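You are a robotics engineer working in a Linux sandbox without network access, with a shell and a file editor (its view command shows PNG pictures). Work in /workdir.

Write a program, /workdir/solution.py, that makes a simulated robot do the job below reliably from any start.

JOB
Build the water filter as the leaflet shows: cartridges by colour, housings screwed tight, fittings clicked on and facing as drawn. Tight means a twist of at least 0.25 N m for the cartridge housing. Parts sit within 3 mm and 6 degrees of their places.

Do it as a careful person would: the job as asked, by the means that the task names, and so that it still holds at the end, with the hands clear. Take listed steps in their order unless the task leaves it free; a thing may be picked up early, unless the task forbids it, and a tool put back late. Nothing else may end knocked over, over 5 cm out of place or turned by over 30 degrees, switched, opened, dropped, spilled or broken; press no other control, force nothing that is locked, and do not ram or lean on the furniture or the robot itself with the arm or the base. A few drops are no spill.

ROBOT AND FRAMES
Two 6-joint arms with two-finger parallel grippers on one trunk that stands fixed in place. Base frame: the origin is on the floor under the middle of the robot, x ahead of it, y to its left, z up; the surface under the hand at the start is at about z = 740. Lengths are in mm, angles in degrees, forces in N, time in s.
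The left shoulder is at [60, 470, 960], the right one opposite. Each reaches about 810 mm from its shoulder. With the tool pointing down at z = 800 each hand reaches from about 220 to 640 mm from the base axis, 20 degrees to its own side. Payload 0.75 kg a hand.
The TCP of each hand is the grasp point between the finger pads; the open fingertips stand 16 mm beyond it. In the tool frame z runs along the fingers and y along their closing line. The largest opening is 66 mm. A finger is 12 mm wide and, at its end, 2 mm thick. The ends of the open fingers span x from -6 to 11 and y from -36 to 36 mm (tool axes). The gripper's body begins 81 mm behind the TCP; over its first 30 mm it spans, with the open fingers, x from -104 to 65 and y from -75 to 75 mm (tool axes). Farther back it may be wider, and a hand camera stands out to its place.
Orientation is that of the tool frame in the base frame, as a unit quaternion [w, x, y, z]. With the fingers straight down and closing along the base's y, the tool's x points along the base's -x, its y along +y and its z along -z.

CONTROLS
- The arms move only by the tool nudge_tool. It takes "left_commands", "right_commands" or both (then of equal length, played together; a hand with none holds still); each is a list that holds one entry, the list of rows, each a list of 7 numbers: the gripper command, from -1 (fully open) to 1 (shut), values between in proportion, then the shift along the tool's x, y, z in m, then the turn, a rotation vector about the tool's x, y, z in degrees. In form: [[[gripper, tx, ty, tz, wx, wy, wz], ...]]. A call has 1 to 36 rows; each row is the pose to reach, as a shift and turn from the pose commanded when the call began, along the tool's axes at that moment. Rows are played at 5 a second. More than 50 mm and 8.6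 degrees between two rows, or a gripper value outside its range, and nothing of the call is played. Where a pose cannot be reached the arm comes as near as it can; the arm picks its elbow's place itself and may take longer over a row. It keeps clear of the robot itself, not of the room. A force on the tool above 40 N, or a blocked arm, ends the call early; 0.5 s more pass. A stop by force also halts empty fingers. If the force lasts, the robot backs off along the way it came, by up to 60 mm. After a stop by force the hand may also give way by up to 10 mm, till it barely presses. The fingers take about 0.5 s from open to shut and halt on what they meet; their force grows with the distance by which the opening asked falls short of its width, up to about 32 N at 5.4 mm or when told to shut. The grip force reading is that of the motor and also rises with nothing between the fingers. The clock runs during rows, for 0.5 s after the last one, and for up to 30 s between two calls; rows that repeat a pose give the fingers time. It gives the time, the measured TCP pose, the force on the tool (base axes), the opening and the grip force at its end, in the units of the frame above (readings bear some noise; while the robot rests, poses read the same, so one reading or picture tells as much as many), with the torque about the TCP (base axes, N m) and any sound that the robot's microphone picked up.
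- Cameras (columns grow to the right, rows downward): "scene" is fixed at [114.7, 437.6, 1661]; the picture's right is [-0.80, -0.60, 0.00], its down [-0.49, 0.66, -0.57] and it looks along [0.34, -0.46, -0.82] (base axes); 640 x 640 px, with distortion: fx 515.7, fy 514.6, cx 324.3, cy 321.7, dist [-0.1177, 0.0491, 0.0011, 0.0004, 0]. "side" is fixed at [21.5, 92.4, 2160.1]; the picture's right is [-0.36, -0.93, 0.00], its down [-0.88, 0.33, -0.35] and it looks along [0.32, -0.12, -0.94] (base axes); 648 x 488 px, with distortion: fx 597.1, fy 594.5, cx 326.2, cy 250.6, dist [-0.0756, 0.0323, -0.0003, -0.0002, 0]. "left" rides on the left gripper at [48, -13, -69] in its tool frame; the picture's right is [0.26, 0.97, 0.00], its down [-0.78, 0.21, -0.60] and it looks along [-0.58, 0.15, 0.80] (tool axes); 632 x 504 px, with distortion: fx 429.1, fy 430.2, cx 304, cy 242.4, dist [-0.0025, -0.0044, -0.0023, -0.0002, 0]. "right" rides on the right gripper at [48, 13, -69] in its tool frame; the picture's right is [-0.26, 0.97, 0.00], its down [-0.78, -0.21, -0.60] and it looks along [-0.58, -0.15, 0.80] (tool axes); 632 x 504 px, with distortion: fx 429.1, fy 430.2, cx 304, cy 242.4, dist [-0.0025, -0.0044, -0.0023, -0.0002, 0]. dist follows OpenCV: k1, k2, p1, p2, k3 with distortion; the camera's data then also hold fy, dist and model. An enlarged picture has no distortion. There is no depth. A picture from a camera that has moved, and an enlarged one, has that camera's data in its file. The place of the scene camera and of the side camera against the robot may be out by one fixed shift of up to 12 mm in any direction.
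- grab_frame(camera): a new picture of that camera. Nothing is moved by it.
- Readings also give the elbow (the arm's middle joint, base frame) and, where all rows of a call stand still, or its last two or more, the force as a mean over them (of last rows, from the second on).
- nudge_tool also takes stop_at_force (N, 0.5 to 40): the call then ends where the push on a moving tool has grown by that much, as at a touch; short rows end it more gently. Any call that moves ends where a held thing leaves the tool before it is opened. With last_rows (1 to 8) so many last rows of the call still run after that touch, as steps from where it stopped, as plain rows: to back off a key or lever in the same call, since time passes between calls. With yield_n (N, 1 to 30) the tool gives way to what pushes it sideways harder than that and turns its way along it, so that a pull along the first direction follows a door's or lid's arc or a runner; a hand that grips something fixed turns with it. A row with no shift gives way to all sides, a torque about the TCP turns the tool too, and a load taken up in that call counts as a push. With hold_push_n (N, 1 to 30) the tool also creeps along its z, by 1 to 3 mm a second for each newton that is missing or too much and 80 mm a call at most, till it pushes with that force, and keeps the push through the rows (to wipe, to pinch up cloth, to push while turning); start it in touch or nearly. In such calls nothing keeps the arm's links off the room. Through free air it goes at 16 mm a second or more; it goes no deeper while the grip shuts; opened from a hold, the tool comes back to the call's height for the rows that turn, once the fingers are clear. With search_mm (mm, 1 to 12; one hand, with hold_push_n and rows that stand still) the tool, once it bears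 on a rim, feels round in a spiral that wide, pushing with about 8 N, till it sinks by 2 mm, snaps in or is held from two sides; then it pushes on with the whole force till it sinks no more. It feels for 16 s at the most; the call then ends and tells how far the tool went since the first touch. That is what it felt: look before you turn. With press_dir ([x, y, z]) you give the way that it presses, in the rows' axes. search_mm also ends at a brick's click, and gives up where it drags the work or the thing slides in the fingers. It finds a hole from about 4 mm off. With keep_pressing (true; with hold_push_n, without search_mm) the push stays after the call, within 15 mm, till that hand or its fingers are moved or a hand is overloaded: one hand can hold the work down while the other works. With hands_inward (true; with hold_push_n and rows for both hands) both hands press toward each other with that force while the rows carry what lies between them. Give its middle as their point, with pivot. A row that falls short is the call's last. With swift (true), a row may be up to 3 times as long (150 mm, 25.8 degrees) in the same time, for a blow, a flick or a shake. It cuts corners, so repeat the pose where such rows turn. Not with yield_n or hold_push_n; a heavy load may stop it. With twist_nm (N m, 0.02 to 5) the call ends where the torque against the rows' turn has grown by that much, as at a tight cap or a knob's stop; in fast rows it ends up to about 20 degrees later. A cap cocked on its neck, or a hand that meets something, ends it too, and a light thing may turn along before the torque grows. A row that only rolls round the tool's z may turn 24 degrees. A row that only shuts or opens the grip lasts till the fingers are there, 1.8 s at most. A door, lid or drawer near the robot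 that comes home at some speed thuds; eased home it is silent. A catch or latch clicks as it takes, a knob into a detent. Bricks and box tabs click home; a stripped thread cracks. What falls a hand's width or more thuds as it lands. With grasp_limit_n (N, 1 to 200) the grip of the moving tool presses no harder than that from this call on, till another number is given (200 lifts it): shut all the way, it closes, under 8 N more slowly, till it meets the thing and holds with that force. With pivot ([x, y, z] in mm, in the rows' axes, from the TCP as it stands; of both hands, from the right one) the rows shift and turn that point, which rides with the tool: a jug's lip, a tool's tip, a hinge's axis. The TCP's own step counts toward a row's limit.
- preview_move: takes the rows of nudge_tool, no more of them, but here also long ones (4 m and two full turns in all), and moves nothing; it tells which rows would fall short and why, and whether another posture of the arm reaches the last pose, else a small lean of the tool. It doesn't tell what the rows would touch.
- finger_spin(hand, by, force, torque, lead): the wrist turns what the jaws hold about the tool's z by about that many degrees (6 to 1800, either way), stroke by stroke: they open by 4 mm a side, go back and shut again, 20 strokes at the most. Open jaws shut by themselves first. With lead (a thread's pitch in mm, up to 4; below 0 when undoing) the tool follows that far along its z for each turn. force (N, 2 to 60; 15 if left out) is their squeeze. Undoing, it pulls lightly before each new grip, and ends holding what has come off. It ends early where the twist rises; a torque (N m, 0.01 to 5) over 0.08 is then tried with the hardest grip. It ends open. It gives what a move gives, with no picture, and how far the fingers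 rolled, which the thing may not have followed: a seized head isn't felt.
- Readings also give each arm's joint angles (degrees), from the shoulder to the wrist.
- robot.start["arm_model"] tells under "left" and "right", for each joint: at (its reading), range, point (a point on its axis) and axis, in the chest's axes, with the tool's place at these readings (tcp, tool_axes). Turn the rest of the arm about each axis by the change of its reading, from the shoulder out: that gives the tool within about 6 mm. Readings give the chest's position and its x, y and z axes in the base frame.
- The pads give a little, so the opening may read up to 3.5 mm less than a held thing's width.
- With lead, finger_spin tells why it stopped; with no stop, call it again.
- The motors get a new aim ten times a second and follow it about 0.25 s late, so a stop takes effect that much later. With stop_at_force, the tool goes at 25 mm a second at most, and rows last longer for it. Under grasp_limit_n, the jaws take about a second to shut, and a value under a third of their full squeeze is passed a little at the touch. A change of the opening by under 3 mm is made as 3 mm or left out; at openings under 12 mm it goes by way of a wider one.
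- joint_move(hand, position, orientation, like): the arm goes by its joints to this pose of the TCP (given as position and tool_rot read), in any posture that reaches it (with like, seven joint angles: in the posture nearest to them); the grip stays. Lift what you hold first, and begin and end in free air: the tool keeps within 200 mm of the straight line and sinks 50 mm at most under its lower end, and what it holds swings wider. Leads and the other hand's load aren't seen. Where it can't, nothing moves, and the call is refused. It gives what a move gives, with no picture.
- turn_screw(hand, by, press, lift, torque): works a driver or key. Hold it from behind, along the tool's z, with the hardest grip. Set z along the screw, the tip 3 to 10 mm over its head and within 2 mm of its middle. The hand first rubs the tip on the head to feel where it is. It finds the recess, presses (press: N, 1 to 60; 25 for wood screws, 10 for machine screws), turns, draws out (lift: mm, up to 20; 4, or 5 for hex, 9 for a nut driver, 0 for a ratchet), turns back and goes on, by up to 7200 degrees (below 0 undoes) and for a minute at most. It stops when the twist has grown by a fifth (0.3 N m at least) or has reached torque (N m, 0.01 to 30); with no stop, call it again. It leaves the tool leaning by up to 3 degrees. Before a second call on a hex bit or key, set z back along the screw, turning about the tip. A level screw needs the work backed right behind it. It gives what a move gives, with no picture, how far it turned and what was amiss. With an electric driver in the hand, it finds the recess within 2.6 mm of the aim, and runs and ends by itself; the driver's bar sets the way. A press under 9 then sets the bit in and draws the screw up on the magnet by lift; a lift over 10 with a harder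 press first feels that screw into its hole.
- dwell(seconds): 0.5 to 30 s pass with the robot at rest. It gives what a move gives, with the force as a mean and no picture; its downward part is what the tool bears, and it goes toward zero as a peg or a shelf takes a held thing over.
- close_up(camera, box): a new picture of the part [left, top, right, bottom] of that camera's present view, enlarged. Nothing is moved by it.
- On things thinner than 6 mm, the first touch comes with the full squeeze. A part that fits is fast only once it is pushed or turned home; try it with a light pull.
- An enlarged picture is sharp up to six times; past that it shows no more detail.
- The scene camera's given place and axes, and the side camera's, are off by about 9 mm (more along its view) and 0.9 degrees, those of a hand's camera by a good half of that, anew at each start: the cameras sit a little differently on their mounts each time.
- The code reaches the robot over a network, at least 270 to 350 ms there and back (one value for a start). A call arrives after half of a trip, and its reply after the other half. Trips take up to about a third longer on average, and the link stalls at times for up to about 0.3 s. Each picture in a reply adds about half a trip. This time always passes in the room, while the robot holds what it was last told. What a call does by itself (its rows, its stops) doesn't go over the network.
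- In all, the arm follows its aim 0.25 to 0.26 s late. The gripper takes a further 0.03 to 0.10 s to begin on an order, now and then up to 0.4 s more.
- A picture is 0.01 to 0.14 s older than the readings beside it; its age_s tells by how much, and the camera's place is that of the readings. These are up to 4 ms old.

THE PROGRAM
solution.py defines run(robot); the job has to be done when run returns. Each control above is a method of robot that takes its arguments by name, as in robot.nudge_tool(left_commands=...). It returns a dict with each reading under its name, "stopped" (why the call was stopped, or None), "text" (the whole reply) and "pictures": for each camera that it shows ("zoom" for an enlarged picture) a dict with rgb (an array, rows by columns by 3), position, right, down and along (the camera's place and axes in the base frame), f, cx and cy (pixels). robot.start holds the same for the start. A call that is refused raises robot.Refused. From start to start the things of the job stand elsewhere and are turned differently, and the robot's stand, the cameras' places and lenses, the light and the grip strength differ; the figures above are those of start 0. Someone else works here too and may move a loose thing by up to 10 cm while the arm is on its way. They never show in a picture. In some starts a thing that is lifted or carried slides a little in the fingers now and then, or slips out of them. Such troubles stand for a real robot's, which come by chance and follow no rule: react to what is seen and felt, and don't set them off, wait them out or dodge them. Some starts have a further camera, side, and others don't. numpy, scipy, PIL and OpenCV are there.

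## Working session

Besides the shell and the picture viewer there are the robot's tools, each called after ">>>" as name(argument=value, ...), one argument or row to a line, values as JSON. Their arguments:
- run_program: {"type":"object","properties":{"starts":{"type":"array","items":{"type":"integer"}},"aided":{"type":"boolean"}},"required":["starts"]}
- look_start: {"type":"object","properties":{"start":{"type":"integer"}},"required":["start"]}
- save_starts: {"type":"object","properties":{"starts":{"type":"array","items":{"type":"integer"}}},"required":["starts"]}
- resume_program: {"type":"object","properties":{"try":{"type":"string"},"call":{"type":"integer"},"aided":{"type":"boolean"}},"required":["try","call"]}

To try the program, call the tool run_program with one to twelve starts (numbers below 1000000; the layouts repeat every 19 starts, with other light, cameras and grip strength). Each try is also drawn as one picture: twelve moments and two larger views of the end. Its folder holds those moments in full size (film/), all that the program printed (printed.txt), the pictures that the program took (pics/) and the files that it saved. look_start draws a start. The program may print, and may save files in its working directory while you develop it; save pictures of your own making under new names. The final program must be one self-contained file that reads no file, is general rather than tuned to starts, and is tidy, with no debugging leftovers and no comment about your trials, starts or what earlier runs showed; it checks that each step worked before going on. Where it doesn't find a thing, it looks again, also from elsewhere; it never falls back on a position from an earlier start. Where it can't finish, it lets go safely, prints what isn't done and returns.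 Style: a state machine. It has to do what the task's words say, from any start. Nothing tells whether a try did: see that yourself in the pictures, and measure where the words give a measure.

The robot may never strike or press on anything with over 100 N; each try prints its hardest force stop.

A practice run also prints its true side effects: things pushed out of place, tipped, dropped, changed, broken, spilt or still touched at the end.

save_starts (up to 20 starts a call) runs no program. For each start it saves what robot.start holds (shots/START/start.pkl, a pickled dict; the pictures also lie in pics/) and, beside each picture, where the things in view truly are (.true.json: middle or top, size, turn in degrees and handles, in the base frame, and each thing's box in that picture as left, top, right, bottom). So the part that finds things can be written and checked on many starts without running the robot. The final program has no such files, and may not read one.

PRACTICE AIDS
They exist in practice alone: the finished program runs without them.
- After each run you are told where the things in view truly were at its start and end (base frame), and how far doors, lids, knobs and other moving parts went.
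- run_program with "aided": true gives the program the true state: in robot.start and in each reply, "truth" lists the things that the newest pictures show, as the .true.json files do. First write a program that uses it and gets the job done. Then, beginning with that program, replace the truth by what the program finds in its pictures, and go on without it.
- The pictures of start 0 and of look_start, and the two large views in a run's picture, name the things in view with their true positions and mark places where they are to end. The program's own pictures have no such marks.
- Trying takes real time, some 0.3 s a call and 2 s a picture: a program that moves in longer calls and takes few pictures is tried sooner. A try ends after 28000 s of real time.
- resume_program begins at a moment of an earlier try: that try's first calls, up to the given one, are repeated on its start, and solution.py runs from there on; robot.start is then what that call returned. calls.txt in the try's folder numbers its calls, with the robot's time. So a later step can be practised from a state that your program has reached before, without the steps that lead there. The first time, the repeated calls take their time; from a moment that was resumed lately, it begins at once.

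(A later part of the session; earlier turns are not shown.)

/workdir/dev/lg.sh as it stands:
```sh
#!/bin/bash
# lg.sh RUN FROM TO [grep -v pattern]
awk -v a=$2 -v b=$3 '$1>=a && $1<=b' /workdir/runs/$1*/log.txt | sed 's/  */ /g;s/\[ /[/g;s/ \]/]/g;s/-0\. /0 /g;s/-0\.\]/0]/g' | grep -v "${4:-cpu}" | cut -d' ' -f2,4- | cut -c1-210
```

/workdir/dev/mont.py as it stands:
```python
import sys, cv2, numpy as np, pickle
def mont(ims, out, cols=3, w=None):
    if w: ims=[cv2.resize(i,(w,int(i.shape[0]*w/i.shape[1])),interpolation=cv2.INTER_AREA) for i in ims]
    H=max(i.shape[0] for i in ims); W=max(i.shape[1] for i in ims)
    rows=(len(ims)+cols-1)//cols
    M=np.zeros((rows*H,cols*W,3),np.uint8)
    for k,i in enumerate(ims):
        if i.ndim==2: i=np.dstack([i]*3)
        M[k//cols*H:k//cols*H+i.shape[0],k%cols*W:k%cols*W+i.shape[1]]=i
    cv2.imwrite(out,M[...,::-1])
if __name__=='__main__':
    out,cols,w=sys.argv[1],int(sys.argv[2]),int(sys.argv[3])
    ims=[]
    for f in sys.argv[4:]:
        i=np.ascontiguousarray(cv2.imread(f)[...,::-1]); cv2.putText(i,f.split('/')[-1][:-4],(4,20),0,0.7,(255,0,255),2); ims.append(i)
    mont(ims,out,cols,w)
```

```bash
cd /workdir; cat src/j_skills.py
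```

```text
# ---------------------------------------------------------------- skills

PARK = np.array([0, -50, 125, 0, 90, 0.0])
SURVEY = np.array([[19, 21, 72, -46, 95, -109], [7, 24, 59, -23, 102, -57], [-2, 4, 84, -11, 113, -24],
                   [-14, 9, 81, 27, 89, 102], [11, 17, 74, 27, 57, 95], [19, -11, 113, 45, 53, 82],
                   [42, 20, 66, 24, 99, 53], [20, 6, 88, 27, 103, 10]], float)
HELD = np.array([1.5] * 3 + [2.0] * 3)
SWAYING = np.array([1.0] * 3 + [0.25] * 3)
SLIPPED = np.array([0.2] * 3 + [0.1] * 3)
SEATED = np.array([0.3] * 3 + [0.5, 0.5, 0.1])
FIXED = np.array([0.4, 0.4, 1, 8, 8, 4])
PECKS = np.vstack([np.zeros((4, 3)), round_z(0, 120, 240, 60, 180, 300) * 1.5])
PRESSING = (about(2, np.arange(0, 360, 15))[:, None] @ about(1, np.arange(120, 241, 10))).reshape(-1, 3, 3)
SQUEEZE = {"seal": 10.0}
PUSHES = {"plug": (5,), "faucet": (12, 17, 21) + (24,) * 9, **dict.fromkeys(("gauge", "elbow", "cap"), (12, 17, 21, 25))}
TIGHT = 0.38


def ascent(hand, q, level):
    """Joint readings on the way straight up to a level, the wrist kept as it is."""
    path = [q]
    while (rise := level - forward(hand, path[-1])[2, 3]) > 3 and len(path) < 20:
        J = jacobian(hand, path[-1])[:3, :3]
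        step = np.linalg.solve(J.T @ J + 0.01 * np.eye(3), J[2] * min(rise, 25))
        path.append(np.r_[np.clip(path[-1][:3] + step, *JOINT_RANGE[:3].T), q[3:]])
    return path


def rarity(slide):
    """How much better a fit has to be before such a slide in the fingers is believed; most go downward."""
    return 0.08 + 0.013 * norm(slide * [1, 1, 1 if slide[2] > 0 else 0.4, 1, 1, 1])


def tips_at(point):
    """Tool poses for pressing whose lowest edges are level with a point, on either side of it."""
    lowest = TIP - X * np.clip(PRESSING[:, 2, :1] * 20, -4.5, 4.5)
    return pose(point - np.einsum("nij,nj->ni", PRESSING, lowest), PRESSING)


class Worker:
    """What the robot does with one arm at a time, while the other is parked."""

    def __init__(self, robot):
        self.rig, self.world = Rig(robot), World()
        self.arms = list(self.rig.arms.values())
        self.load = self.hold = self.gripped = self.span = None
        self.scene_known = False

    # Getting about

    def use(self, arm):
        if arm is not self.arm:
            self.travel(PARK)
            self.arm = arm

    def travel(self, goal):
        """Goes to joint readings: up, across at the lowest level that is clear, and down. While a thing is
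        lost, it may stand anywhere."""
        arm, hand = self.arm, self.arm.hand
        if joint_margin(goal) < -4:
            raise Mishap("a pose is out of reach")
        cloud = hand_cloud(hand, round(arm.width))[0]
        if self.load:
            cloud = np.vstack([cloud, apply(inverse(self.hold), self.load.shape.cloud)])
        terrain, routes = Terrain(self.world), []
        for level in TABLE + np.arange(165 if self.world.missing() and not self.load else 40, 400, 25):
            up, down = ascent(hand, arm.q, level), ascent(hand, goal, level)
            across = np.linspace(up[-1], down[-1], int(stride(hand, up[-1], down[-1], 15)) + 2)
            gap = min(terrain.gap(apply(arm.tool_at(across), cloud), 3).min(), forearm_gap(hand, across, terrain).min())
            routes.append((gap - 0.01 * level, up[1:] + down[::-1]))
            if gap > 25:
                break
        arm.follow(max(routes, key=lambda route: route[0])[1])

    def look_from(self, postures):
        views = []
        for q in postures:
            self.travel(q)
            if self.arm.width < 50:
                self.arm.jaws(OPEN)
            views.append(self.arm.look())
        return views

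    def look_round(self, point, count):
        """Pictures of a place from as different sides as the arm can get to."""
        arm, terrain = self.arm, Terrain(self.world)
        q = viewpoints(arm, point, [250, 320], [10, 25, 40, 52])
        tools = arm.tool_at(q)
        q = q[(tools[:, 2, 3] > TABLE + 165) & (tools[:, 0, 3] < 600) & (q[:, 2] < 138) & (q[:, 4] > 20)
              & (abs(q[:, 3]) < 100) & (abs(q[:, 5]) < 130)]
        gap = terrain.gap(apply(arm.tool_at(q), hand_shape(arm.hand, OPEN).cloud[::5]), 3).min(1, initial=99)
        q = q[(gap > 25) & (forearm_gap(arm.hand, q, terrain) > 25)]
        chosen, tour = [], [arm.q]
        for _ in range(min(count, len(q))):
            apart = np.min([norm((q - other) * [2, 2, 1.5, 1, 1, 0.6]) for other in chosen or tour], 0)
            chosen.append(q[apart.argmax() if chosen else apart.argmin()])
        while chosen:
            tour.append(chosen.pop(np.argmin([abs(other - tour[-1]).max() for other in chosen])))
        return self.look_from(tour[1:])

    # Looking closely

    def view_load(self):
        """A picture of the load. The faucet's thin, mirroring tube is better seen from afar, unless the arm hides it."""
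        if self.load.kind == "faucet" and self.scene_known:
            view = self.rig.overlook(apply(self.load_pose, Z * 50), 120)
            outline = Outline(view, self.load.shape, self.load_pose, self.world.others())
            if len(outline) > 0.3 * outline.whole:
                return view
        return self.arm.look()

    def observe(self, thing, expected):
        """The pose of a loose thing that should rest before the hand's camera. How a fitting on a pin is
        turned is known better than this one view could tell, and only a good fit is believed far off."""
        views, others, kind = [self.arm.look()], self.world.others(thing), thing.kind
        if kind in FACING and expected[2, 2] > 0.9 and (thing.travel or kind == "faucet"):
            fit = fit_pose(views, thing.shape, expected, np.r_[PINNED[:5], 3], others, pivot=Z * 7)
        elif credit(kind, fit := judge(views, kind, expected, others)) < 0.7:
            near = judge(views, kind, expected, others, 25, range(-30, 31, 6))
            fit = near if near.quality > fit.quality + 0.08 else fit
            fit = fit if kind == "faucet" else rocked(views, kind, fit, others)
            floor = np.r_[apply(expected, thing.shape.centre)[:2], thing.shape.bottom(expected)]
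            strayed = fit.quality < 0.75 and norm(difference(expected, fit.pose, thing.shape.centre)[:3]) > 11
            if strayed or resting_near(views, kind, floor, others).quality > credit(kind, fit) + 0.18:
                fit = Fit(None)
        thing.pose = fit.pose if fit.quality > 0.42 else None
        if thing.pose is None:
            raise Mishap(f"the {kind} is not where it was")
        return fit.pose

    def observe_on_pin(self, thing, host, local):
        """Finds from several sides how a fitting stands on a pin of its host."""
        world = self.world
        views = self.look_round(thing.centre, 4)
        (world.locate_base if host is world.base else world.locate_stand)(views)
        fit = Fit(None) if host.pose is None else facing(views, thing.shape, host.pose @ local, world.others(thing))
        thing.pose = fit.pose if fit.quality > 0.55 else None
        if thing.pose is None:
            raise Mishap(f"the {thing.kind} is not on its pin")

    def regard_load(self, view):
        """Finds how the load sits in the fingers: as it was gripped, unless it has clearly slid or turned."""
        kind, shape, tool, others = self.load.kind, self.load.shape, self.arm.tool, self.world.others()
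        grip, anchor = apply(self.gripped, TIP / 2), tool @ inverse(self.gripped)
        fit = fit_pose([view], shape, self.load_pose, SWAYING if view.far else HELD, others, anchor=anchor, pivot=grip)
        if view.far:
            starts = [moved(anchor, np.r_[view.pose[:3, :2] @ shift, turn], apply(anchor, grip))
                      for shift in ((0, 0), (3, 0), (-3, 0), (0, 3), (0, -3))
                      for turn in (0 * Z, *np.eye(3) * 6, *np.eye(3) * -6)]
            fit = max([fit, *(fit_pose([view], shape, T, SWAYING, others, anchor=anchor, pivot=grip) for T in starts)],
                      key=lambda fit: fit.quality - 0.012 * norm(difference(anchor, fit.pose, grip)))
        if fit.quality < (0.8 if kind in FACING else 0.7) and fit.seen > 0.2:
            starts = [shifted(self.load_pose, -Z * drop) for drop in (8, 13, 18)]
            if view.far and fit.quality < 0.52:
                starts += [moved(self.load_pose, np.r_[-Z * drop, tool[:3, 1] * tilt + Z * turn], apply(anchor, grip))
                           for drop, tilt, turn in product(range(0, 36, 5), (-12, -6, 0, 6, 12), (-8, 0, 8))]
            if not view.far and (kind != "faucet" or fit.quality < 0.4):
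                starts += [tool @ moved(np.eye(4), np.array([x, 0, z, 0, turn, 0.0]), TIP / 2) @ inverse(self.hold)
                           for x, z, turn in product((-5, 0, 5), (-4, 0, 4), (-15, 0, 15))]
                starts += [self.load_pose @ pose(R=about(2, turn)) for turn in (-10, -5, 5, 10) if kind in FACING]
            slid = max((fit_pose([view], shape, T, SLIPPED, others, pivot=grip) for T in starts),
                       key=lambda other: other.quality - rarity(difference(fit.pose, other.pose, grip)))
            least = 0.6 if kind == "faucet" else 0.45
            if slid.quality > max(fit.quality + rarity(difference(fit.pose, slid.pose, grip)), least):
                fit, self.gripped = slid, inverse(slid.pose) @ tool
        if fit.quality > 0.4:
            self.hold = inverse(fit.pose) @ tool
        elif fit.seen > 0.4:
            raise Mishap(f"the {kind} is not seen in the fingers")
        if norm(difference(anchor, self.load_pose, grip)[:3]) > 11 and self.arm.width < self.span - 1:
            raise Mishap(f"the {kind} is slipping from the fingers")

    def regard_host(self, view, host):
        """The pose, as this view has it, of the base or of the faucet's stand."""
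        others = self.world.others(host) + ([(self.load.shape, self.load_pose)] if self.load else [])
        fit = fit_pose([view], host.shape, host.pose, FIXED, others, reach=5)
        if fit.quality < 0.55 and fit.seen < 0.15:
            return host.pose
        if fit.quality < 0.55:
            starts = search([view], host.shape, host.pose, 25, range(-6, 7, 2), others)
            pushed = best(fit_pose([view], host.shape, T, FIXED / 4, others) for _, T in starts)
            fit = pushed if pushed.quality > fit.quality + 0.15 else fit
        if fit.quality < 0.35:
            host.pose = None if host.kind == "stand" else host.pose
            raise Mishap(f"the {host.kind} is not where it was")
        shift = norm(apply(fit.pose, host.shape.cloud) - apply(host.pose, host.shape.cloud)).max()
        if host is self.world.base and shift > 2.5:
            self.world.move_base(fit.pose)
        elif host.kind == "stand" and shift > 4:
            host.pose = levelled(fit.pose, TABLE)
        return fit.pose

    def inspect(self, views, thing, wanted, released):
        """The fit of a part that has been let go, and whether it sits as wanted. From above, a seal that has
        wedged halfway down its boss looks nearly right."""
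        others = self.world.others(thing)
        sure, lead = (0.95, 0.04) if thing.kind == "seal" else (0.75, 0.15)
        fit = fit_pose(views, thing.shape, wanted, SEATED, others)
        if fit.quality < sure:
            askew = [moved(wanted, np.r_[0, 0, 7, tilt * 15], wanted[:3, 3]) for tilt in round_z(*range(0, 360, 45))]
            other = best(fit_pose(views, thing.shape, T, SLIPPED / 4, others) for T in (released, *askew))
            fit = other if other.quality > fit.quality + lead else fit
        miss = difference(wanted, fit.pose)[:3]
        if thing.kind == "housing":
            miss[2] -= np.clip(miss[2], 0, 6)
        return fit, fit.quality > 0.45 and norm(miss) < 2.4 and angle(wanted[:3, 2], fit.pose[:3, 2]) < 5

    def line_up(self, host, local):
        """Looks at the load and at its host; returns the pose that the load is to get."""
        view = self.view_load()
        self.regard_load(view)
        return self.regard_host(view, host) @ local

    # Handling

    @property
    def load_pose(self):
        return self.arm.tool @ inverse(self.hold)

    @property
    def over_table(self):
        """Whether the load hangs just over the bare table."""
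        points = apply(self.load_pose, self.load.shape.cloud)
        return points[:, 2].min() - TABLE < min(32, Terrain(self.world).gap(points, 0).min() + 1)

    def height_over(self, target):
        return self.load_pose[2, 3] - target[2, 3]

    def bring(self, target, shift, within=(1.5, 2)):
        self.arm.settle(shifted(target, shift) @ self.hold, inverse(self.hold)[:3, 3], within)

    def lower(self, target, height, force=0.0):
        self.arm.glide(shifted(target, Z * height) @ self.hold, free=False, push=-Z * force)

    def grip(self, thing, transfer):
        """Takes hold of a thing, unless it rests so differently that the move has to be planned anew."""
        self.use(transfer.arm)
        arm = self.arm
        arm.jaws(transfer.opening)
        self.travel(arm.joints(transfer.source @ transfer.hold @ pose(-Z * BACK)))
        source = self.observe(thing, transfer.source)
        change = difference(transfer.source, source, thing.shape.centre)
        if norm(change[:3]) > 7 or norm(change[3:]) > 9:
            return False
        tool, thing.pose = source @ transfer.hold, None
        arm.settle(tool @ pose(-Z * BACK / 2), within=(2.5, 4), way=tool[:3, 2])
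        arm.settle(tool, within=(1.6, 1.2), way=tool[:3, 2])
        arm.jaws(0, SQUEEZE.get(thing.kind, 200.0), 6)
        if not -4.5 < arm.width - transfer.width < 3:
            self.let_go(transfer.opening)
            raise Mishap(f"the fingers missed the {thing.kind}")
        offset = inverse(transfer.hold) @ inverse(source) @ arm.tool
        self.hold = self.gripped = transfer.hold @ pose(-Y * offset[1, 3]) @ offset
        self.load, self.span = thing, arm.width
        return True

    def lift(self):
        """Draws the load straight off what it rests on; returns how far it has slid in the fingers."""
        arm, source, grip = self.arm, self.load_pose, apply(self.hold, TIP / 2)
        before = inverse(self.hold)
        if self.load.travel and source[2, 2] > 0.99:
            arm.glide(levelled(source, source[2, 3] + 2) @ self.hold, free=False)
        arm.glide(shifted(arm.tool, Z * (self.load.travel + 25)))
        self.load.travel = 0.0
        self.regard_load(self.view_load())
        return norm(difference(before, inverse(self.hold), grip)[:3])

    def let_go(self, opening):
        arm = self.arm
        if self.load:
            self.load.pose, self.load = self.load_pose, None
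        arm.jaws(opening, rows=4)
        arm.glide(arm.tool @ pose(-Z * BACK))

    def back_off(self):
        """Lets go of whatever is between the fingers; a load that hangs in the air is lowered first."""
        arm = self.arm
        if self.load:
            drop = Terrain(self.world).gap(apply(self.load_pose, self.load.shape.cloud), 0).min()
            arm.glide(shifted(arm.tool, -Z * max(drop - 3, 0)), free=False)
        if self.load or arm.tool[2, 3] < TABLE + 160:
            lost = self.load
            self.let_go(min(arm.width + 12, OPEN))
            if lost:
                lost.pose = None

    def carry(self, transfer):
        """Brings the load over its place; returns the pose chosen there."""
        terrain = Terrain(self.world, transfer.places.host)
        places = Places([transfer.poses], transfer.places.travel)
        holds = np.array([self.hold, transfer.hold])
        actual, planned = places.costs(self.arm, holds, np.full(2, transfer.opening), terrain)[0].T
        tools = transfer.poses @ self.hold
        cost = np.minimum(actual, planned + 2 + posture_cost(self.arm, tools)
                          + posture_cost(self.arm, shifted(tools, Z * (places.travel + 25))))
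        if cost.min() == np.inf:
            raise Mishap(f"the {self.load.kind} sits badly in the fingers")
        target = transfer.poses[cost.argmin()]
        self.travel(self.arm.joints(shifted(target, Z * (places.travel + 25)) @ self.hold))
        return target

    def set_down(self, target):
        """Lowers the load onto the table; by touch, if it is not clear how it sits in the fingers."""
        try:
            self.regard_load(self.view_load())
            self.bring(target, Z * 6, (3, 3))
            self.lower(target, -3)
        except Mishap:
            self.arm.relax()
            self.sink(target)
        self.arm.relax()

    def sink(self, target):
        """Lowers the load bit by bit till it rests on something; returns its height over the target."""
        height = self.height_over(target)
        while height > -2 and self.height_over(target) < height + 3.2:
            height = max(height - 5.5, -2)
            self.lower(target, height)
        return self.height_over(target)

    def insert(self, host, local, travel, entry):
        """Lowers the load onto or into its host; it is clear of it at travel, and fits closely below entry."""
        target = self.line_up(host, local)
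        for height in sorted({travel, entry}, reverse=True):
            self.bring(target, Z * (height + 6))
            target = self.line_up(host, local)
        rests = []
        for count, peck in enumerate(PECKS):
            self.bring(target, peck + Z * (entry + 3.5), (1.8, 1.8))
            if self.sink(shifted(target, peck)) > entry - 3 and count % 3 == 2:
                self.arm.seek()
                if self.height_over(target) < entry - 3:
                    self.sink(target)
            error = np.clip(np.median(rests or [0]) - entry, 0, 2.5)
            rests.append(self.height_over(target))
            if rests[-1] - error < min(0.55 * entry, entry if count > 1 or self.load.kind in CLICKING else 4):
                return target
            if self.load.kind == "faucet":
                felt = shifted(self.load_pose, Z * np.clip(entry + 0.5 - self.height_over(target), -3, 3))
                self.hold = inverse(felt) @ self.arm.tool
            self.arm.glide(shifted(target, Z * (entry + 7)) @ self.hold)
            self.gripped = self.hold
            target = self.line_up(host, local)
        raise Mishap(f"the {self.load.kind} does not go on")

    def push_home(self, target, forces):
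        """Pushes with one force after the other till the load clicks; the fingers may slide down on it."""
        target = pose(np.r_[self.load_pose[:2, 3], target[2, 3]], target[:3, :3])
        for force in forces:
            if not self.rig.clicked:
                self.lower(target, min(self.height_over(target) - 1, -3), force)

    def poise_seal(self, local):
        """Holds the seal level over its boss, the inner fingertip just clear of the boss's top."""
        base = self.world.base
        self.bring(self.line_up(base, local), Z * 16)
        target = self.line_up(base, local)
        lowest = fingers_shape(6).bottom(target @ self.hold)
        self.arm.settle(shifted(target, Z * (TABLE + DECK + 15.6 - lowest)) @ self.hold, inverse(self.hold)[:3, 3],
                        (0.8, 1.8), tries=8)

    def hover(self, thing, tools, opening, cost):
        """Takes a hand to just over the best of these poses for working on a thing; returns that pose."""
        base = self.world.base
        terrain = Terrain(self.world, None if thing is base else thing)
        cost = np.array([cost + tool_cost(arm, tools, opening, 28, terrain) + 0.5 * (arm is not self.arm)
                         for arm in self.arms])
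        if cost.min() == np.inf:
            raise Mishap(f"no arm can get at the {thing.kind}")
        hand, index = np.unravel_index(cost.argmin(), cost.shape)
        self.use(self.arms[hand])
        arm, local = self.arm, inverse(base.pose) @ tools[index]
        arm.jaws(opening)
        self.travel(arm.joints(shifted(tools[index], Z * 28)))
        arm.settle(shifted(tools[index], Z * 14), within=(3, 4))
        tool = self.regard_host(arm.look(), base) @ local
        arm.settle(shifted(tool, Z * 4), within=(0.9, 3), tries=6)
        return tool

    def draw_base(self):
        """Takes the base by its middle pin and pulls; the soft arm trails far behind its aim in that."""
        base = self.world.base
        start = self.hover(base, tips_at(apply(base.pose, Z * (DECK + 18))), 30, 0)
        self.arm.settle(start)
        self.arm.jaws(0, rows=5)
        for lead in range(10, 130, 6):
            if norm(difference(start, self.arm.tool)[:2]) < 38:
                self.arm.glide(shifted(start, -X * lead), free=False)
        self.arm.relax()
        self.world.move_base(shifted(base.pose, difference(start, self.arm.tool, TIP)[:3]))
        self.let_go(30)

    def centre_seal(self, seal, local):
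        """Pushes the low side of a seal that is perched on its boss against that, with one of the open fingers."""
        middle = apply(self.world.base.pose, local[:3, 3])
        offset = (seal.pose[:3, 3] - middle) * [1, 1, 0]
        out = unit(offset)
        tool = self.hover(seal, tips_at(middle + offset - 2 * out + Z * 2.5), OPEN, 8 - 8 * (PRESSING[:, :, 1] @ out) ** 2)
        self.arm.settle(tool, within=(1.5, 1.2))
        self.arm.settle(shifted(tool, -offset - 4.5 * out), within=(1.2, 1.5), way=-out, tries=2)
        self.arm.glide(shifted(self.arm.tool, 3 * out), free=False)
        self.arm.glide(self.arm.tool @ pose(-Z * BACK))

    def press_seal(self, seal, local, force):
        """Comes down with a finger on each side of the boss, one over the high side of a seal that has
        wedged on it, and presses the seal onto the deck."""
        R, high = PRESSING, unit(seal.pose[:3, 2] * [-1, -1, 0])
        along = R[:, :, 1] @ high
        middle = apply(self.world.base.pose, local[:3, 3]) + 5 * high - 6.7 * along[:, None] * R[:, :, 1]
        tool = self.hover(seal, pose(middle + Z * 22 - R @ TIP, R), 48, 4 * (1 - along ** 2))
        self.arm.glide(shifted(tool, -Z * 16), free=False)
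        self.arm.glide(shifted(self.arm.tool, -Z * 3), free=False, push=-Z * force)
        self.arm.glide(self.arm.tool @ pose(-Z * BACK))

    def press_top(self, thing, local):
        """Presses on the top of a fitting with the shut fingers, harder and harder, till it clicks."""
        top = apply(self.world.base.pose @ local, Z * (thing.shape.cloud[:, 2].max() + 1))
        tool = self.hover(thing, tips_at(top), 0, 0)
        self.arm.glide(shifted(tool, -Z * 2), free=False)
        for force in PUSHES[thing.kind]:
            if not self.rig.clicked:
                self.arm.glide(shifted(self.arm.tool, -Z * 2), free=False, push=-Z * force)
        self.arm.relax()
        self.arm.glide(shifted(self.arm.tool, Z * 25))

    def best_stroke(self, housing):
        """The arm and the tool poses of a long and easy clockwise stroke on a housing's cap."""
        holds = grasps("housing")[0] @ pose(X * TIP[0])
        holds = holds[(holds[:, 2, 3] > 90) & (holds[:, 2, 2] < -0.6)]
        poses = equivalents("housing", housing.pose)[::-1]
        terrain, options = Terrain(self.world, housing), []
        for arm, count in product(self.arms, (19, 13, 10, 7, 5)):
            windows = (np.arange(len(poses))[:, None] + np.arange(count)) % len(poses)
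            cost = Places([poses]).costs(arm, holds, np.full(len(holds), OPEN), terrain)[0][windows].max(1)
            q = arm.joints(poses[:, None] @ holds)[windows]
            cost[~(abs(np.diff(q, axis=1)).max((1, 3)) < 25)] = np.inf
            start, hold = np.unravel_index(cost.argmin(), cost.shape)
            options.append((cost.min() + 25 / count + 0.5 * (arm is not self.arm), arm, poses[windows[start]] @ holds[hold]))
        cost, arm, tools = min(options, key=lambda option: option[0])
        if cost == np.inf:
            raise Mishap("no arm can turn the housing")
        return arm, inverse(housing.pose) @ tools

    def screw(self, housing):
        """Turns a housing stroke by stroke; returns the twist at which it has come tight, or 0."""
        arm, stroke = self.best_stroke(housing)
        self.use(arm)
        arm.jaws(OPEN)
        self.travel(arm.joints(housing.pose @ stroke[0] @ pose(-Z * BACK)))
        place = shifted(self.regard_host(arm.look(), self.world.base) @ housing.seat.local, Z * 3)
        arm.settle(place @ stroke[0] @ pose(-Z * BACK / 2), within=(1.5, 3))
        twists, tight = [], 0.0
        for turned_so_far in range(0, 1200, 10 * len(stroke) - 10):
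            arm.settle(place @ stroke[0], within=(1.2, 2))
            arm.jaws(0, rows=5)
            if abs(arm.width - 55) > 4:
                raise Mishap("the fingers missed the housing")
            place = self.centred(place)
            tools = place @ stroke
            done, tight = self.turn(tools, 3 if turned_so_far < 450 else 1, twists)
            arm.relax()
            place = self.centred(place)
            arm.jaws(OPEN)
            if tight:
                break
            arm.follow(arm.joints(place @ stroke[done::-1]))
        arm.glide(arm.tool @ pose(-Z * BACK))
        return tight

    def centred(self, place):
        """A place moved to midway between the shut fingers."""
        tool = self.arm.tool
        across = unit(tool[:3, 1] * [1, 1, 0])
        return shifted(place, across * np.clip((tool[:3, 3] - place[:3, 3]) @ across, -3, 3))

    def turn(self, tools, pace, twists):
        """One stroke, so many poses at a time, under a light push. The twist is measured against that
        of the free thread; returns the last pose reached, and the twist if it is that of a tight one."""
        path = [moved(a, difference(a, b) * share, a[:3, 3]) for a, b in zip(tools, tools[1:]) for share in (0.5, 1)]
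        for first in range(0, len(path), 2 * pace):
            self.arm.follow(self.arm.joints(np.array(path[first:first + 2 * pace])), push=-Z * 3)
            twists.append(self.arm.torque[2])
            over = np.array(twists[-3:]) - min(np.median(twists), 0.2)
            if over[-1] > TIGHT or (len(over) == 3 and over.min() > 0.75 * TIGHT):
                return first // 2, over.max()
        return len(tools) - 1, 0.0
```

```bash
cd /workdir; dev/lg.sh 059_start120 296 358; ls runs/059_start120 | grep -E "^p03[0-5]"; ls runs/059_start120/film
```

```text
296 jaws 48 -> 47.9 [0. 0.1 0.]
298 host base q0.93 s0.28 n1 [-0.3 -0.1 0.5 -0.1 0.1 0.]
298 check resin True q0.71 s1.00 [0.2 0.3 -0.2 -0.2 0.4 0]
298 ACCEPT resin [3.9 0.2 0] z 827.0 tilt 0 yaw -16.0
298 TRANSFER plug right from [286. 102. 750.] tilt 0 at 17 lean 15 w 22.8 -> SEAT [480. -15. 860.] tilt 0 lean 15 cost 0.8
299 jaws 35 -> 34.9 [0.6 0.8 2.8]
301 observe plug q0.88 s1.00 n1 [-0.4 -1. 0.1 0 0. 0]
305 jaws 0 -> 21.4 [-0.1 0.9 -0.2]
307 load plug q0.85 s0.71 [-0.2 0.8 0 0. 0 0.] w 21.4
310 load plug q0.96 s0.69 [0. 0 -0.1 0 0 0] w 21.4
310 host base q0.94 s0.23 n1 [0.1 0.3 0.5 0.1 0.1 0.1]
310 rel [1.2 -1.5 36. -0.2 -0.2 0]
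313 bring [0. 0. 15.8] miss [0.8 0.2 0.4 0 -0.1 0.] n 3
314 load plug q0.96 s0.69 [0. 0. 0. 0 0 0] w 21.4
314 host base q0.95 s0.21 n1 [-0.3 0.5 0.6 0.1 0.1 0.]
314 rel [1.2 0.1 16.1 0 -0.1 0.1]
317 bring [0. 0. 13.3] miss [-0.5 -0.1 1.2 -0.1 -0.1 0.1] n 3
318 lower 9.0 F0.0 [-1.1 0.8 8.8 0. 0.3 -0.2] F [-1.3 -2.6 1.6] w 21.4
319 lower 3.5 F0.0 [0.1 1.4 9.3 0.2 0.1 -0.2] F [5.8 7.2 -0.3] w 21.4
321 load plug q0.96 s0.69 [0. 0. 0. -0.1 0 0.] w 21.4
321 host base q0.95 s0.22 n1 [0. 0.5 0.5 0.1 0.1 0.1]
321 rel [1.3 1.9 23.7 0.2 -0.3 -0.3]
325 bring [0. 0. 13.3] miss [0.2 -1.5 -0.3 -0.2 0. -0.1] n 4
326 lower 7.5 F0.0 [-1.3 0.5 7.2 -0.1 0.1 -0.1] F [1.9 1.4 2.1] w 21.4
327 lower 2.0 F0.0 [0.1 0.6 -1.4 0 0. -0.1] F [4.4 5.7 11.2] w 21.4
328 lower -2.0 F0.0 [0.3 0.2 -0.9 0.3 0.2 -0.1] F [9.5 10.2 -0.5] w 21.4
329 lower -3.0 F5 [-0.3 -0.5 -1.4 0. 0 -0.1] F [0.2 0.6 9.8] w 21.4
331 jaws 35 -> 34.4 [-1.6 0 -3.2]
333 host base q0.70 s0.21 n1 [0.1 0 0.4 0. 0.1 0.1]
333 check plug False q0.34 s1.00 [1.1 -2.3 7.1 -11.1 10.2 0.1]
335 !! heard: thud
335 jaws 66.0 -> 66.1 [-0.1 0.4 4.5]
341 locate q0.83 s1.46 [-0.2 0.2 0.5 0.2 0. 0.] 
341 check plug False q0.12 s0.87 [0. -0.2 -0.2 0 0. 0]
341 MISHAP check the plug does not sit right
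341 RECOVER
347 locate q0.72 s0.56 [-0.7 1.1 0.8 0. 0.1 0.] 
347 SEARCH
356 locate q0.79 s1.44 [0.3 0.8 0.4 0.1 -0.2 0.2] 
356 check plug False q0.11 s0.81 [-1.3 0 0.1 0.1 -0.1 0.]
356 find [('plug', None)]
356 SEARCH
p0301obs_plug.jpg
p0307look_plug.jpg
p0310look_plug.jpg
p0314look_plug.jpg
p0321look_plug.jpg
p0333chk_plug.jpg
p0341chk_plug.jpg
p0356chk_plug.jpg
00_0s.png
01_54s.png
02_151s.png
03_297s.png
04_470s.png
05_903s.png
06_1126s.png
07_1551s.png
08_1912s.png
09_2358s.png
10_3230s.png
11_3498s.png
```

```bash
cd /workdir; d=runs/059_start120; python3 dev/mont.py v/a.png 3 520 $d/p0298chk* $d/p0314look_plug.jpg $d/p0321look_plug.jpg $d/p0333chk_plug.jpg $d/p0341chk_plug.jpg $d/p0356chk_plug.jpg; grep -n "^33[0-6]\|^32[5-9]" $d/calls.txt | cut -c1-260
```

```text
325:325 797.9 s nudge_tool
326:326 799.4 s nudge_tool
327:327 800.9 s nudge_tool
328:328 802.5 s nudge_tool
329:329 804.4 s nudge_tool
330:330 805.5 s nudge_tool
331:331 807.4 s nudge_tool
332:332 809.8 s nudge_tool
333:333 810.2 s grab_frame
334:334 813.2 s nudge_tool
335:335 814.8 s nudge_tool
336:336 815.2 s grab_frame
```

View /workdir/v/a.png

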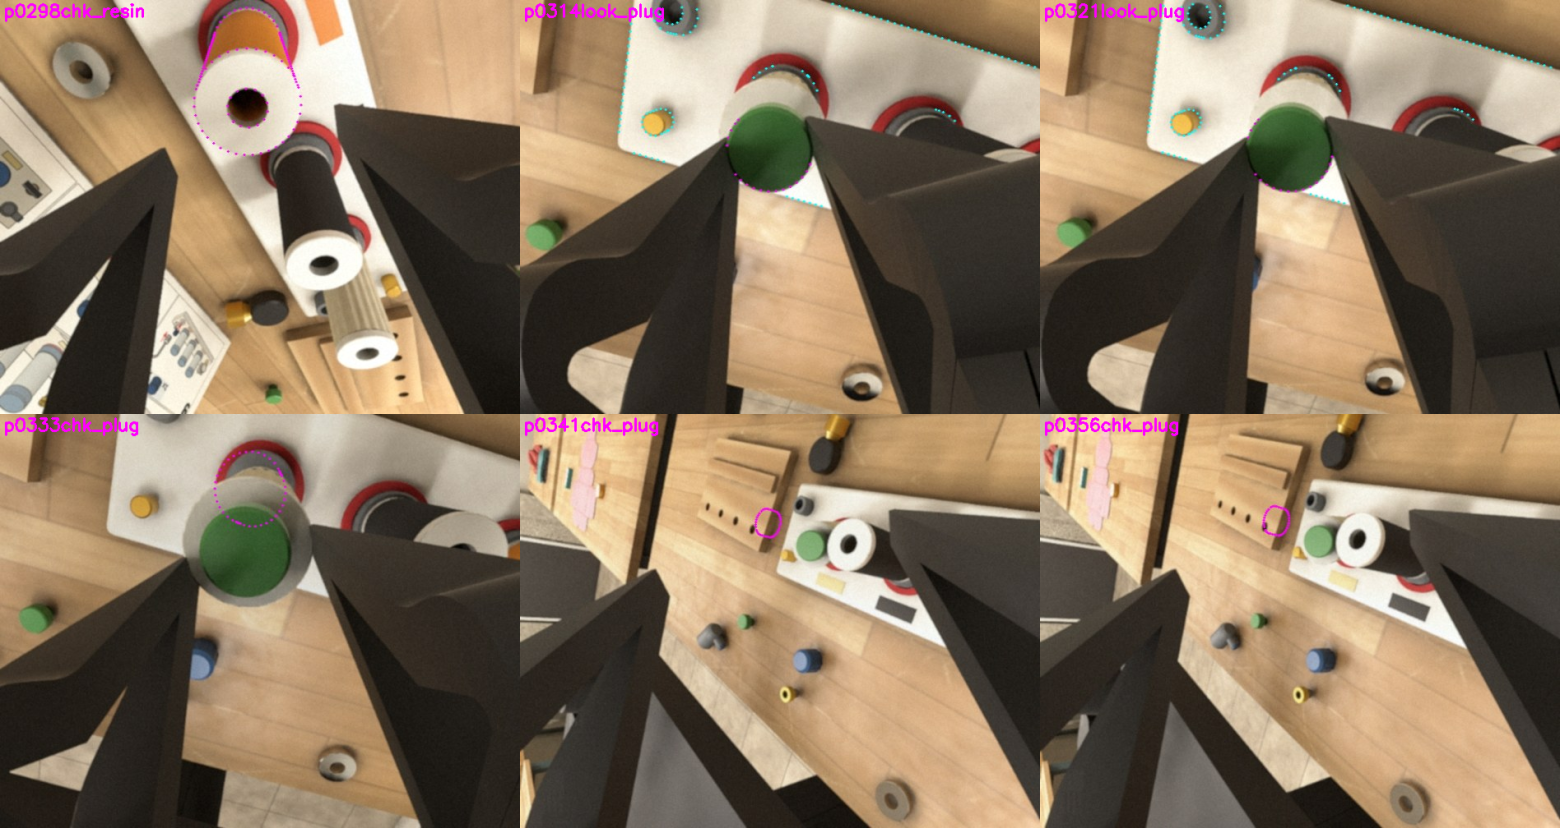

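```bash
cd /workdir; grep -n "TRANSFER strainer" runs/059_start116/log.txt | head -3; n=$(grep "TRANSFER strainer" runs/059_start116/log.txt | head -1 | awk '{print $1}'); awk -v a=$n '$1>=a' runs/059_start116/log.txt | sed 's/  */ /g;s/\[ /[/g;s/ \]/]/g;s/-0\. /0 /g;s/-0\.\]/0]/g' | cut -c1-190 | head -130
```

```text
413: 745  1796 TRANSFER strainer left from [412. 308. 751.] tilt 0 at 19 lean 25 w 19.6 -> table [440. -44. 739.] tilt 0 lean 25 cost 4.0
423: 762  1856 TRANSFER strainer right from [443. -47. 750.] tilt 0 at 19 lean 10 w 19.6 -> SEAT [ 501. -149.  772.] tilt 0 lean 10 cost 0.5
478: 825  1997 TRANSFER strainer right from [ 602. -497.  750.] tilt 0 at 19 lean 0 w 19.6 -> SEAT [ 501. -149.  772.] tilt 0 lean 0 cost 0.4
 745 1796 locate q0.51 s0.58 [-3. 2. 0 0.1 -0.1 1.2] moved
 745 1796 cpu choose 22
 745 1796 TRANSFER strainer left from [412. 308. 751.] tilt 0 at 19 lean 25 w 19.6 -> table [440. -44. 739.] tilt 0 lean 25 cost 4.0
 746 1820 jaws 32 -> 32.0 [2.3 0. -0.2]
 749 1830 observe strainer q0.91 s1.00 n1 [-0.2 -0.3 -0.3 0. 0 0]
 752 1837 jaws 0 -> 17.7 [-0.1 0.6 -0.7]
 754 1839 load strainer q0.95 s0.85 [0.3 0. -0.2 0 0 0] w 17.7
 756 1846 load strainer q0.90 s0.70 [0 0.1 0.1 0. -0.1 0.] w 17.3
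 757 1849 bring [0. 0. 6.] miss [0.3 -1.5 0.7 -0.3 -0.1 -0.1] n 1
 758 1850 lower -3.0 F0.0 [1.5 -3.3 0.8 -0.6 -0.4 -0.1] F [-0.4 1.4 3.5] w 17.3
 760 1853 jaws 32 -> 31.6 [-0.8 -0.6 0.1]
 762 1856 observe strainer q0.91 s1.00 n1 [2.5 -2.7 0. 0. 0 0]
 762 1856 TRANSFER strainer right from [443. -47. 750.] tilt 0 at 19 lean 10 w 19.6 -> SEAT [501. -149. 772.] tilt 0 lean 10 cost 0.5
 764 1866 jaws 32 -> 32.0 [0. 0.1 0]
 766 1873 observe strainer q0.82 s1.00 n1 [-0.3 0.9 0.3 0. 0 0.]
 769 1880 jaws 0 -> 18.4 [1.6 1.3 0.1]
 771 1882 load strainer q0.85 s0.78 [0.6 1. 0.1 0. -0.1 0.] w 18.4
 774 1897 load strainer q0.85 s0.78 [-0.1 -0.1 -0.2 -0.1 0 0.] w 18.4
 774 1897 host base q0.70 s0.08 n1 [-0.3 -0.1 0 0. 0 -0.1]
 774 1897 rel [-2.4 -2.4 38. 0.1 0.2 -0.1]
 776 1901 bring [0. 0. 19.3] miss [3.4 1. 2.6 0.2 -0.6 -0.1] n 2
 777 1901 load strainer q0.87 s0.78 [0 0 -0.1 0. 0. 0.] w 18.4
 777 1901 host base q0.91 s0.05 n1 [0.4 -0.2 -0.1 0. 0 -0.1]
 777 1901 rel [2.7 1. 21.9 0.2 -0.6 -0.1]
 779 1905 bring [0. 0. 16.8] miss [2.9 1.9 4.8 0.5 -0.7 0] n 2
 780 1907 lower 16.1 F0.0 [2.2 1.5 21.8 0.4 -0.5 0.1] F [-2.2 -1.7 9.9] w 18.4
 782 1908 load strainer q0.86 s0.78 [0 0 0.1 -0.1 0. 0] w 18.4
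 782 1908 host base q0.91 s0.05 n1 [-0.1 -0.1 -0.1 0. 0 -0.1]
 782 1908 rel [2.3 1.2 21.9 0.1 -0.4 -0.2]
 784 1912 bring [0. 0. 16.8] miss [1.8 0.4 5. 0.3 -0.4 0.1] n 2
 785 1914 lower 16.3 F0.0 [2.1 0.8 21.9 0.4 -0.4 0.] F [-1.4 -3.6 14.] w 18.4
 787 1915 load strainer q0.86 s0.78 [0. 0 0.1 -0.1 0. 0] w 18.4
 787 1915 host base q0.82 s0.06 n1 [0.2 0. -0.1 0. 0 0]
 787 1915 rel [1. 0.3 22.1 0.2 -0.2 -0.2]
 789 1920 bring [0. 0. 16.8] miss [1.4 0.7 5.3 0.3 -0.4 -0.1] n 2
 790 1921 lower 16.6 F0.0 [2. 1.4 21.8 0.4 -0.7 -0.1] F [1.8 -0.1 20.8] w 18.4
 791 1930 !! the right tool went since the first touch: [0.2, -9.7, 0.3]
 792 1932 !! stopped in row 2 (right hand): the force on the tool changed by as much as was asked; the commanded pose now lies on the row's line, as far along as the tool got
 792 1932 SEEK [0.2 -9.7 0.4]
 794 1934 load strainer q0.87 s0.78 [-0.1 0 0.1 -0.1 0.1 0.] w 18.4
 794 1934 host base q0.74 s0.06 n1 [-0.1 -0.1 0 0. 0 0]
 794 1934 rel [2.6 -1.1 22. -0.1 -0.1 0.]
 796 1938 bring [0. 0. 16.8] miss [1.7 1.2 5.3 0.3 -0.5 -0.1] n 2
 797 1939 lower 16.6 F0.0 [1.8 1.6 22. 0.5 -0.5 -0.1] F [4.1 -0.3 18.2] w 18.4
 799 1941 load strainer q0.82 s0.78 [0. 0 0.1 -0.1 0.1 0] w 18.4
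 799 1941 host base q0.84 s0.05 n1 [0 0.1 0. 0. 0 0]
 799 1941 rel [1. 1.4 22.1 0.3 -0.3 0.1]
 801 1945 bring [1.5 0. 16.8] miss [0 0.7 5.1 0.2 -0.2 0.1] n 2
 802 1946 lower 16.4 F0.0 [0.6 1.5 21.8 0.5 -0.4 0.1] F [-4.9 -4. 16.] w 18.4
 804 1948 load strainer q0.82 s0.78 [0 0 0.1 -0.1 0.1 0] w 18.4
 804 1948 host base q0.88 s0.05 n1 [0 0.1 -0.1 0. 0 -0.1]
 804 1948 rel [2.2 1.7 21.9 0.3 -0.4 -0.2]
 806 1952 bring [-0.7 1.3 16.8] miss [1.9 0.5 5.1 0.3 -0.4 0] n 2
 807 1953 lower 16.4 F0.0 [2.6 1.1 21.6 0.4 -0.7 0.] F [4.8 0.1 23.3] w 18.4
 808 1964 !! the right tool went since the first touch: [-7.6, 9.3, -6.5]
 809 1966 !! stopped in row 3 (right hand): the force on the tool changed by as much as was asked; the commanded pose now lies on the row's line, as far along as the tool got
 809 1966 SEEK [-9.3 8.6 -7.8]
 811 1967 load strainer q0.84 s0.78 [-0.1 -0.1 0.1 -0.1 0.1 0.] w 18.4
 811 1967 host base q0.86 s0.04 n1 [-0.2 0.1 0 0. 0. 0]
 811 1967 rel [-7.7 10.2 16.4 -0.1 1.1 0.7]
 813 1972 MISHAP mount the hand is held up
 813 1972 RECOVER
 817 1983 load strainer q0.92 s0.78 [0. 0. -0.1 0 0 0.] w 18.4
 820 1990 bring [0. 0. 6.] miss [0.1 -1.7 -0.5 -0.1 -0.1 0.1] n 3
 821 1991 lower -3.0 F0.0 [1.3 -1.5 -0.6 0 -0.2 -0.1] F [-9.9 0.1 4.8] w 18.4
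 823 1994 jaws 32 -> 32.3 [0.7 0.3 -0.4]
 825 1997 observe strainer q0.91 s1.00 n1 [1.6 -0.9 -0.3 0. 0. 0.]
 825 1997 TRANSFER strainer right from [602. -497. 750.] tilt 0 at 19 lean 0 w 19.6 -> SEAT [501. -149. 772.] tilt 0 lean 0 cost 0.4
 826 1999 jaws 32 -> 32.3 [0.8 0. 1.5]
 828 2003 observe strainer q0.91 s1.00 n1 [0. -0.6 -0.1 0. 0. 0]
 831 2010 jaws 0 -> 18.4 [-0.5 0.8 -1.1]
 833 2012 load strainer q0.93 s0.80 [-0.1 -0.5 0.1 0.1 -0.1 0.] w 18.4
 835 2017 load strainer q0.88 s0.80 [0. 0. -0.2 -0.1 0. 0.] w 18.4
 835 2017 host base q0.59 s0.10 n1 [0.4 0. 0.1 0. 0. 0]
 835 2017 rel [-1.4 -0.4 36. -0.2 0.2 -0.2]
 839 2025 bring [0. 0. 19.3] miss [1.6 -0.2 2.6 0.2 -0.3 0.2] n 4
 840 2025 load strainer q0.91 s0.80 [0 -0.1 0.2 -0.1 0 0] w 18.4
 840 2025 host base q0.59 s0.09 n1 [0.6 -0.1 -0.2 0. 0 0.]
 840 2025 rel [1.2 -0.1 22.4 0. -0.3 0.1]
 842 2029 bring [0. 0. 16.8] miss [2.5 -0.2 5.3 0.3 -0.4 0] n 2
 843 2030 lower 16.6 F0.0 [2.7 0.2 22.1 0.4 -0.5 -0.1] F [1.1 -0.7 17.4] w 18.4
 845 2032 load strainer q0.87 s0.80 [0. 0.1 0 0 0 0.] w 18.4
 845 2032 host base q0.54 s0.10 n1 [0.5 -0.3 -0.2 0 0 -0.1]
 845 2032 rel [3.4 0.2 22.1 0.3 -0.3 -0.2]
 847 2036 bring [0. 0. 16.8] miss [1.9 0. 5.3 0.3 -0.4 -0.2] n 2
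 848 2038 lower 16.6 F0.0 [1.8 0.2 22. 0.3 -0.4 -0.1] F [-4.4 -5.6 15.8] w 18.4
 850 2039 load strainer q0.87 s0.80 [0. 0. 0 0 0 0.] w 18.4
 850 2039 host base q0.56 s0.10 n1 [0.6 0 0. 0 0 0]
 850 2039 rel [1.3 0.5 22.2 0.3 -0.3 0.2]
 852 2043 bring [0. 0. 16.8] miss [1. 1.1 4.8 0.3 -0.5 -0.1] n 2
 853 2045 lower 16.1 F0.0 [2. 2.1 21.7 0.4 -0.7 0.] F [-6.9 -6. 16.] w 18.4
 854 2054 !! the right tool went since the first touch: [0.8, -9.8, 0.1]
 855 2055 !! stopped in row 2 (right hand): the force on the tool changed by as much as was asked; the commanded pose now lies on the row's line, as far along as the tool got
 855 2055 SEEK [1.2 -9.6 0.3]
 857 2057 load strainer q0.92 s0.80 [0 0. 0. -0.1 0. 0] w 18.4
 857 2057 host base q0.63 s0.09 n1 [0.3 0.8 0.1 0. 0 0.1]
 857 2057 rel [2.6 -3.7 22. 0. -0.2 -0.3]
 859 2061 bring [0. 0. 16.8] miss [2.6 0.3 5. 0.2 -0.6 0.] n 2
 860 2062 lower 16.3 F0.0 [2.8 0.7 21.8 0.3 -0.7 0.] F [6.2 1.1 19.4] w 18.4
 862 2064 load strainer q0.91 s0.80 [0. 0 0. 0 0 0] w 18.4
 862 2064 host base q0.57 s0.10 n1 [0.7 -0.3 0 0.1 0. 0.]
 862 2064 rel [2.3 2. 22.3 0.2 -0.8 0.1]
 864 2068 MISHAP mount the hand is held up
 864 2068 RECOVER
 869 2081 load strainer q0.85 s0.80 [-0.1 0 0 0. 0.1 0] w 18.4
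 872 2087 bring [0. 0. 6.] miss [-0.6 0.3 -1.3 -0.1 0.4 0.] n 3
 873 2088 lower -3.0 F0.0 [-0.9 -0.1 -0.5 0.1 0.3 0.] F [-1.8 -0.2 6.8] w 18.4
 875 2092 jaws 32 -> 32.3 [-0.3 -0.1 -0.2]
 877 2094 observe strainer q0.80 s1.00 n1 [-0.2 -0.2 -0.2 0 0. 0.]
 877 2094 TRANSFER strainer right from [600. -496. 750.] tilt 0 at 19 lean 0 w 19.6 -> SEAT [501. -149. 772.] tilt 0 lean 0 cost 0.4
 878 2096 jaws 32 -> 32.3 [0.5 0. 1.4]
 880 2104 observe strainer q0.88 s1.00 n1 [0.9 -0.3 -0.1 0 0. 0]
 886 2117 jaws 0 -> 18.4 [-0.2 -0.4 -0.5]
 888 2119 load strainer q0.85 s0.80 [0.4 -0.5 -0.2 0. -0.1 0.] w 18.4
 890 2124 load strainer q0.94 s0.80 [-0.1 0. 0.2 0.1 0.1 0] w 18.4
 890 2124 host base q0.56 s0.11 n1 [0 0.8 0. 0. 0. 0.]
 890 2124 rel [-0.3 -1.6 40.8 0. 0.1 -0.2]
 892 2129 bring [0. 0. 19.3] miss [0.5 0.1 3. 0 -0.3 0] n 2
 893 2129 load strainer q0.92 s0.80 [0 -0.1 -0.1 -0.1 0. 0] w 18.4
 893 2129 host base q0.49 s0.10 n1 [0.2 -0.5 -0.1 0.1 0. 0.1]
 893 2129 rel [0.6 0.8 22.1 -0.2 -0.2 0]
 895 2133 bring [0. 0. 16.8] miss [2.3 1.8 5.2 0.3 -0.6 0.1] n 2
 896 2134 lower 16.5 F0.0 [2.3 1.9 21.9 0.5 -0.8 0.2] F [2.7 0.3 16.6] w 18.4
 898 2136 load strainer q0.91 s0.80 [0. 0. 0 0. 0 0.] w 18.4
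 898 2136 host base q0.60 s0.10 n1 [0.1 0.9 -0.2 0.1 0. 0.1]
 898 2136 rel [0.2 0.2 22.6 0.3 -0.2 -0.2]
 900 2140 bring [0. 0. 16.8] miss [1.3 0.7 5.5 0.2 -0.4 0.] n 2
 901 2142 lower 16.8 F0.0 [1.5 0.9 22.3 0.3 -0.5 0.] F [-0.9 -1.5 17.8] w 18.4
 903 2143 load strainer q0.90 s0.80 [0 0. -0.1 0. 0. 0.] w 18.4
 903 2143 host base q0.47 s0.10 n1 [0.2 -0.2 -0.2 0.1 0.1 0.1]
```

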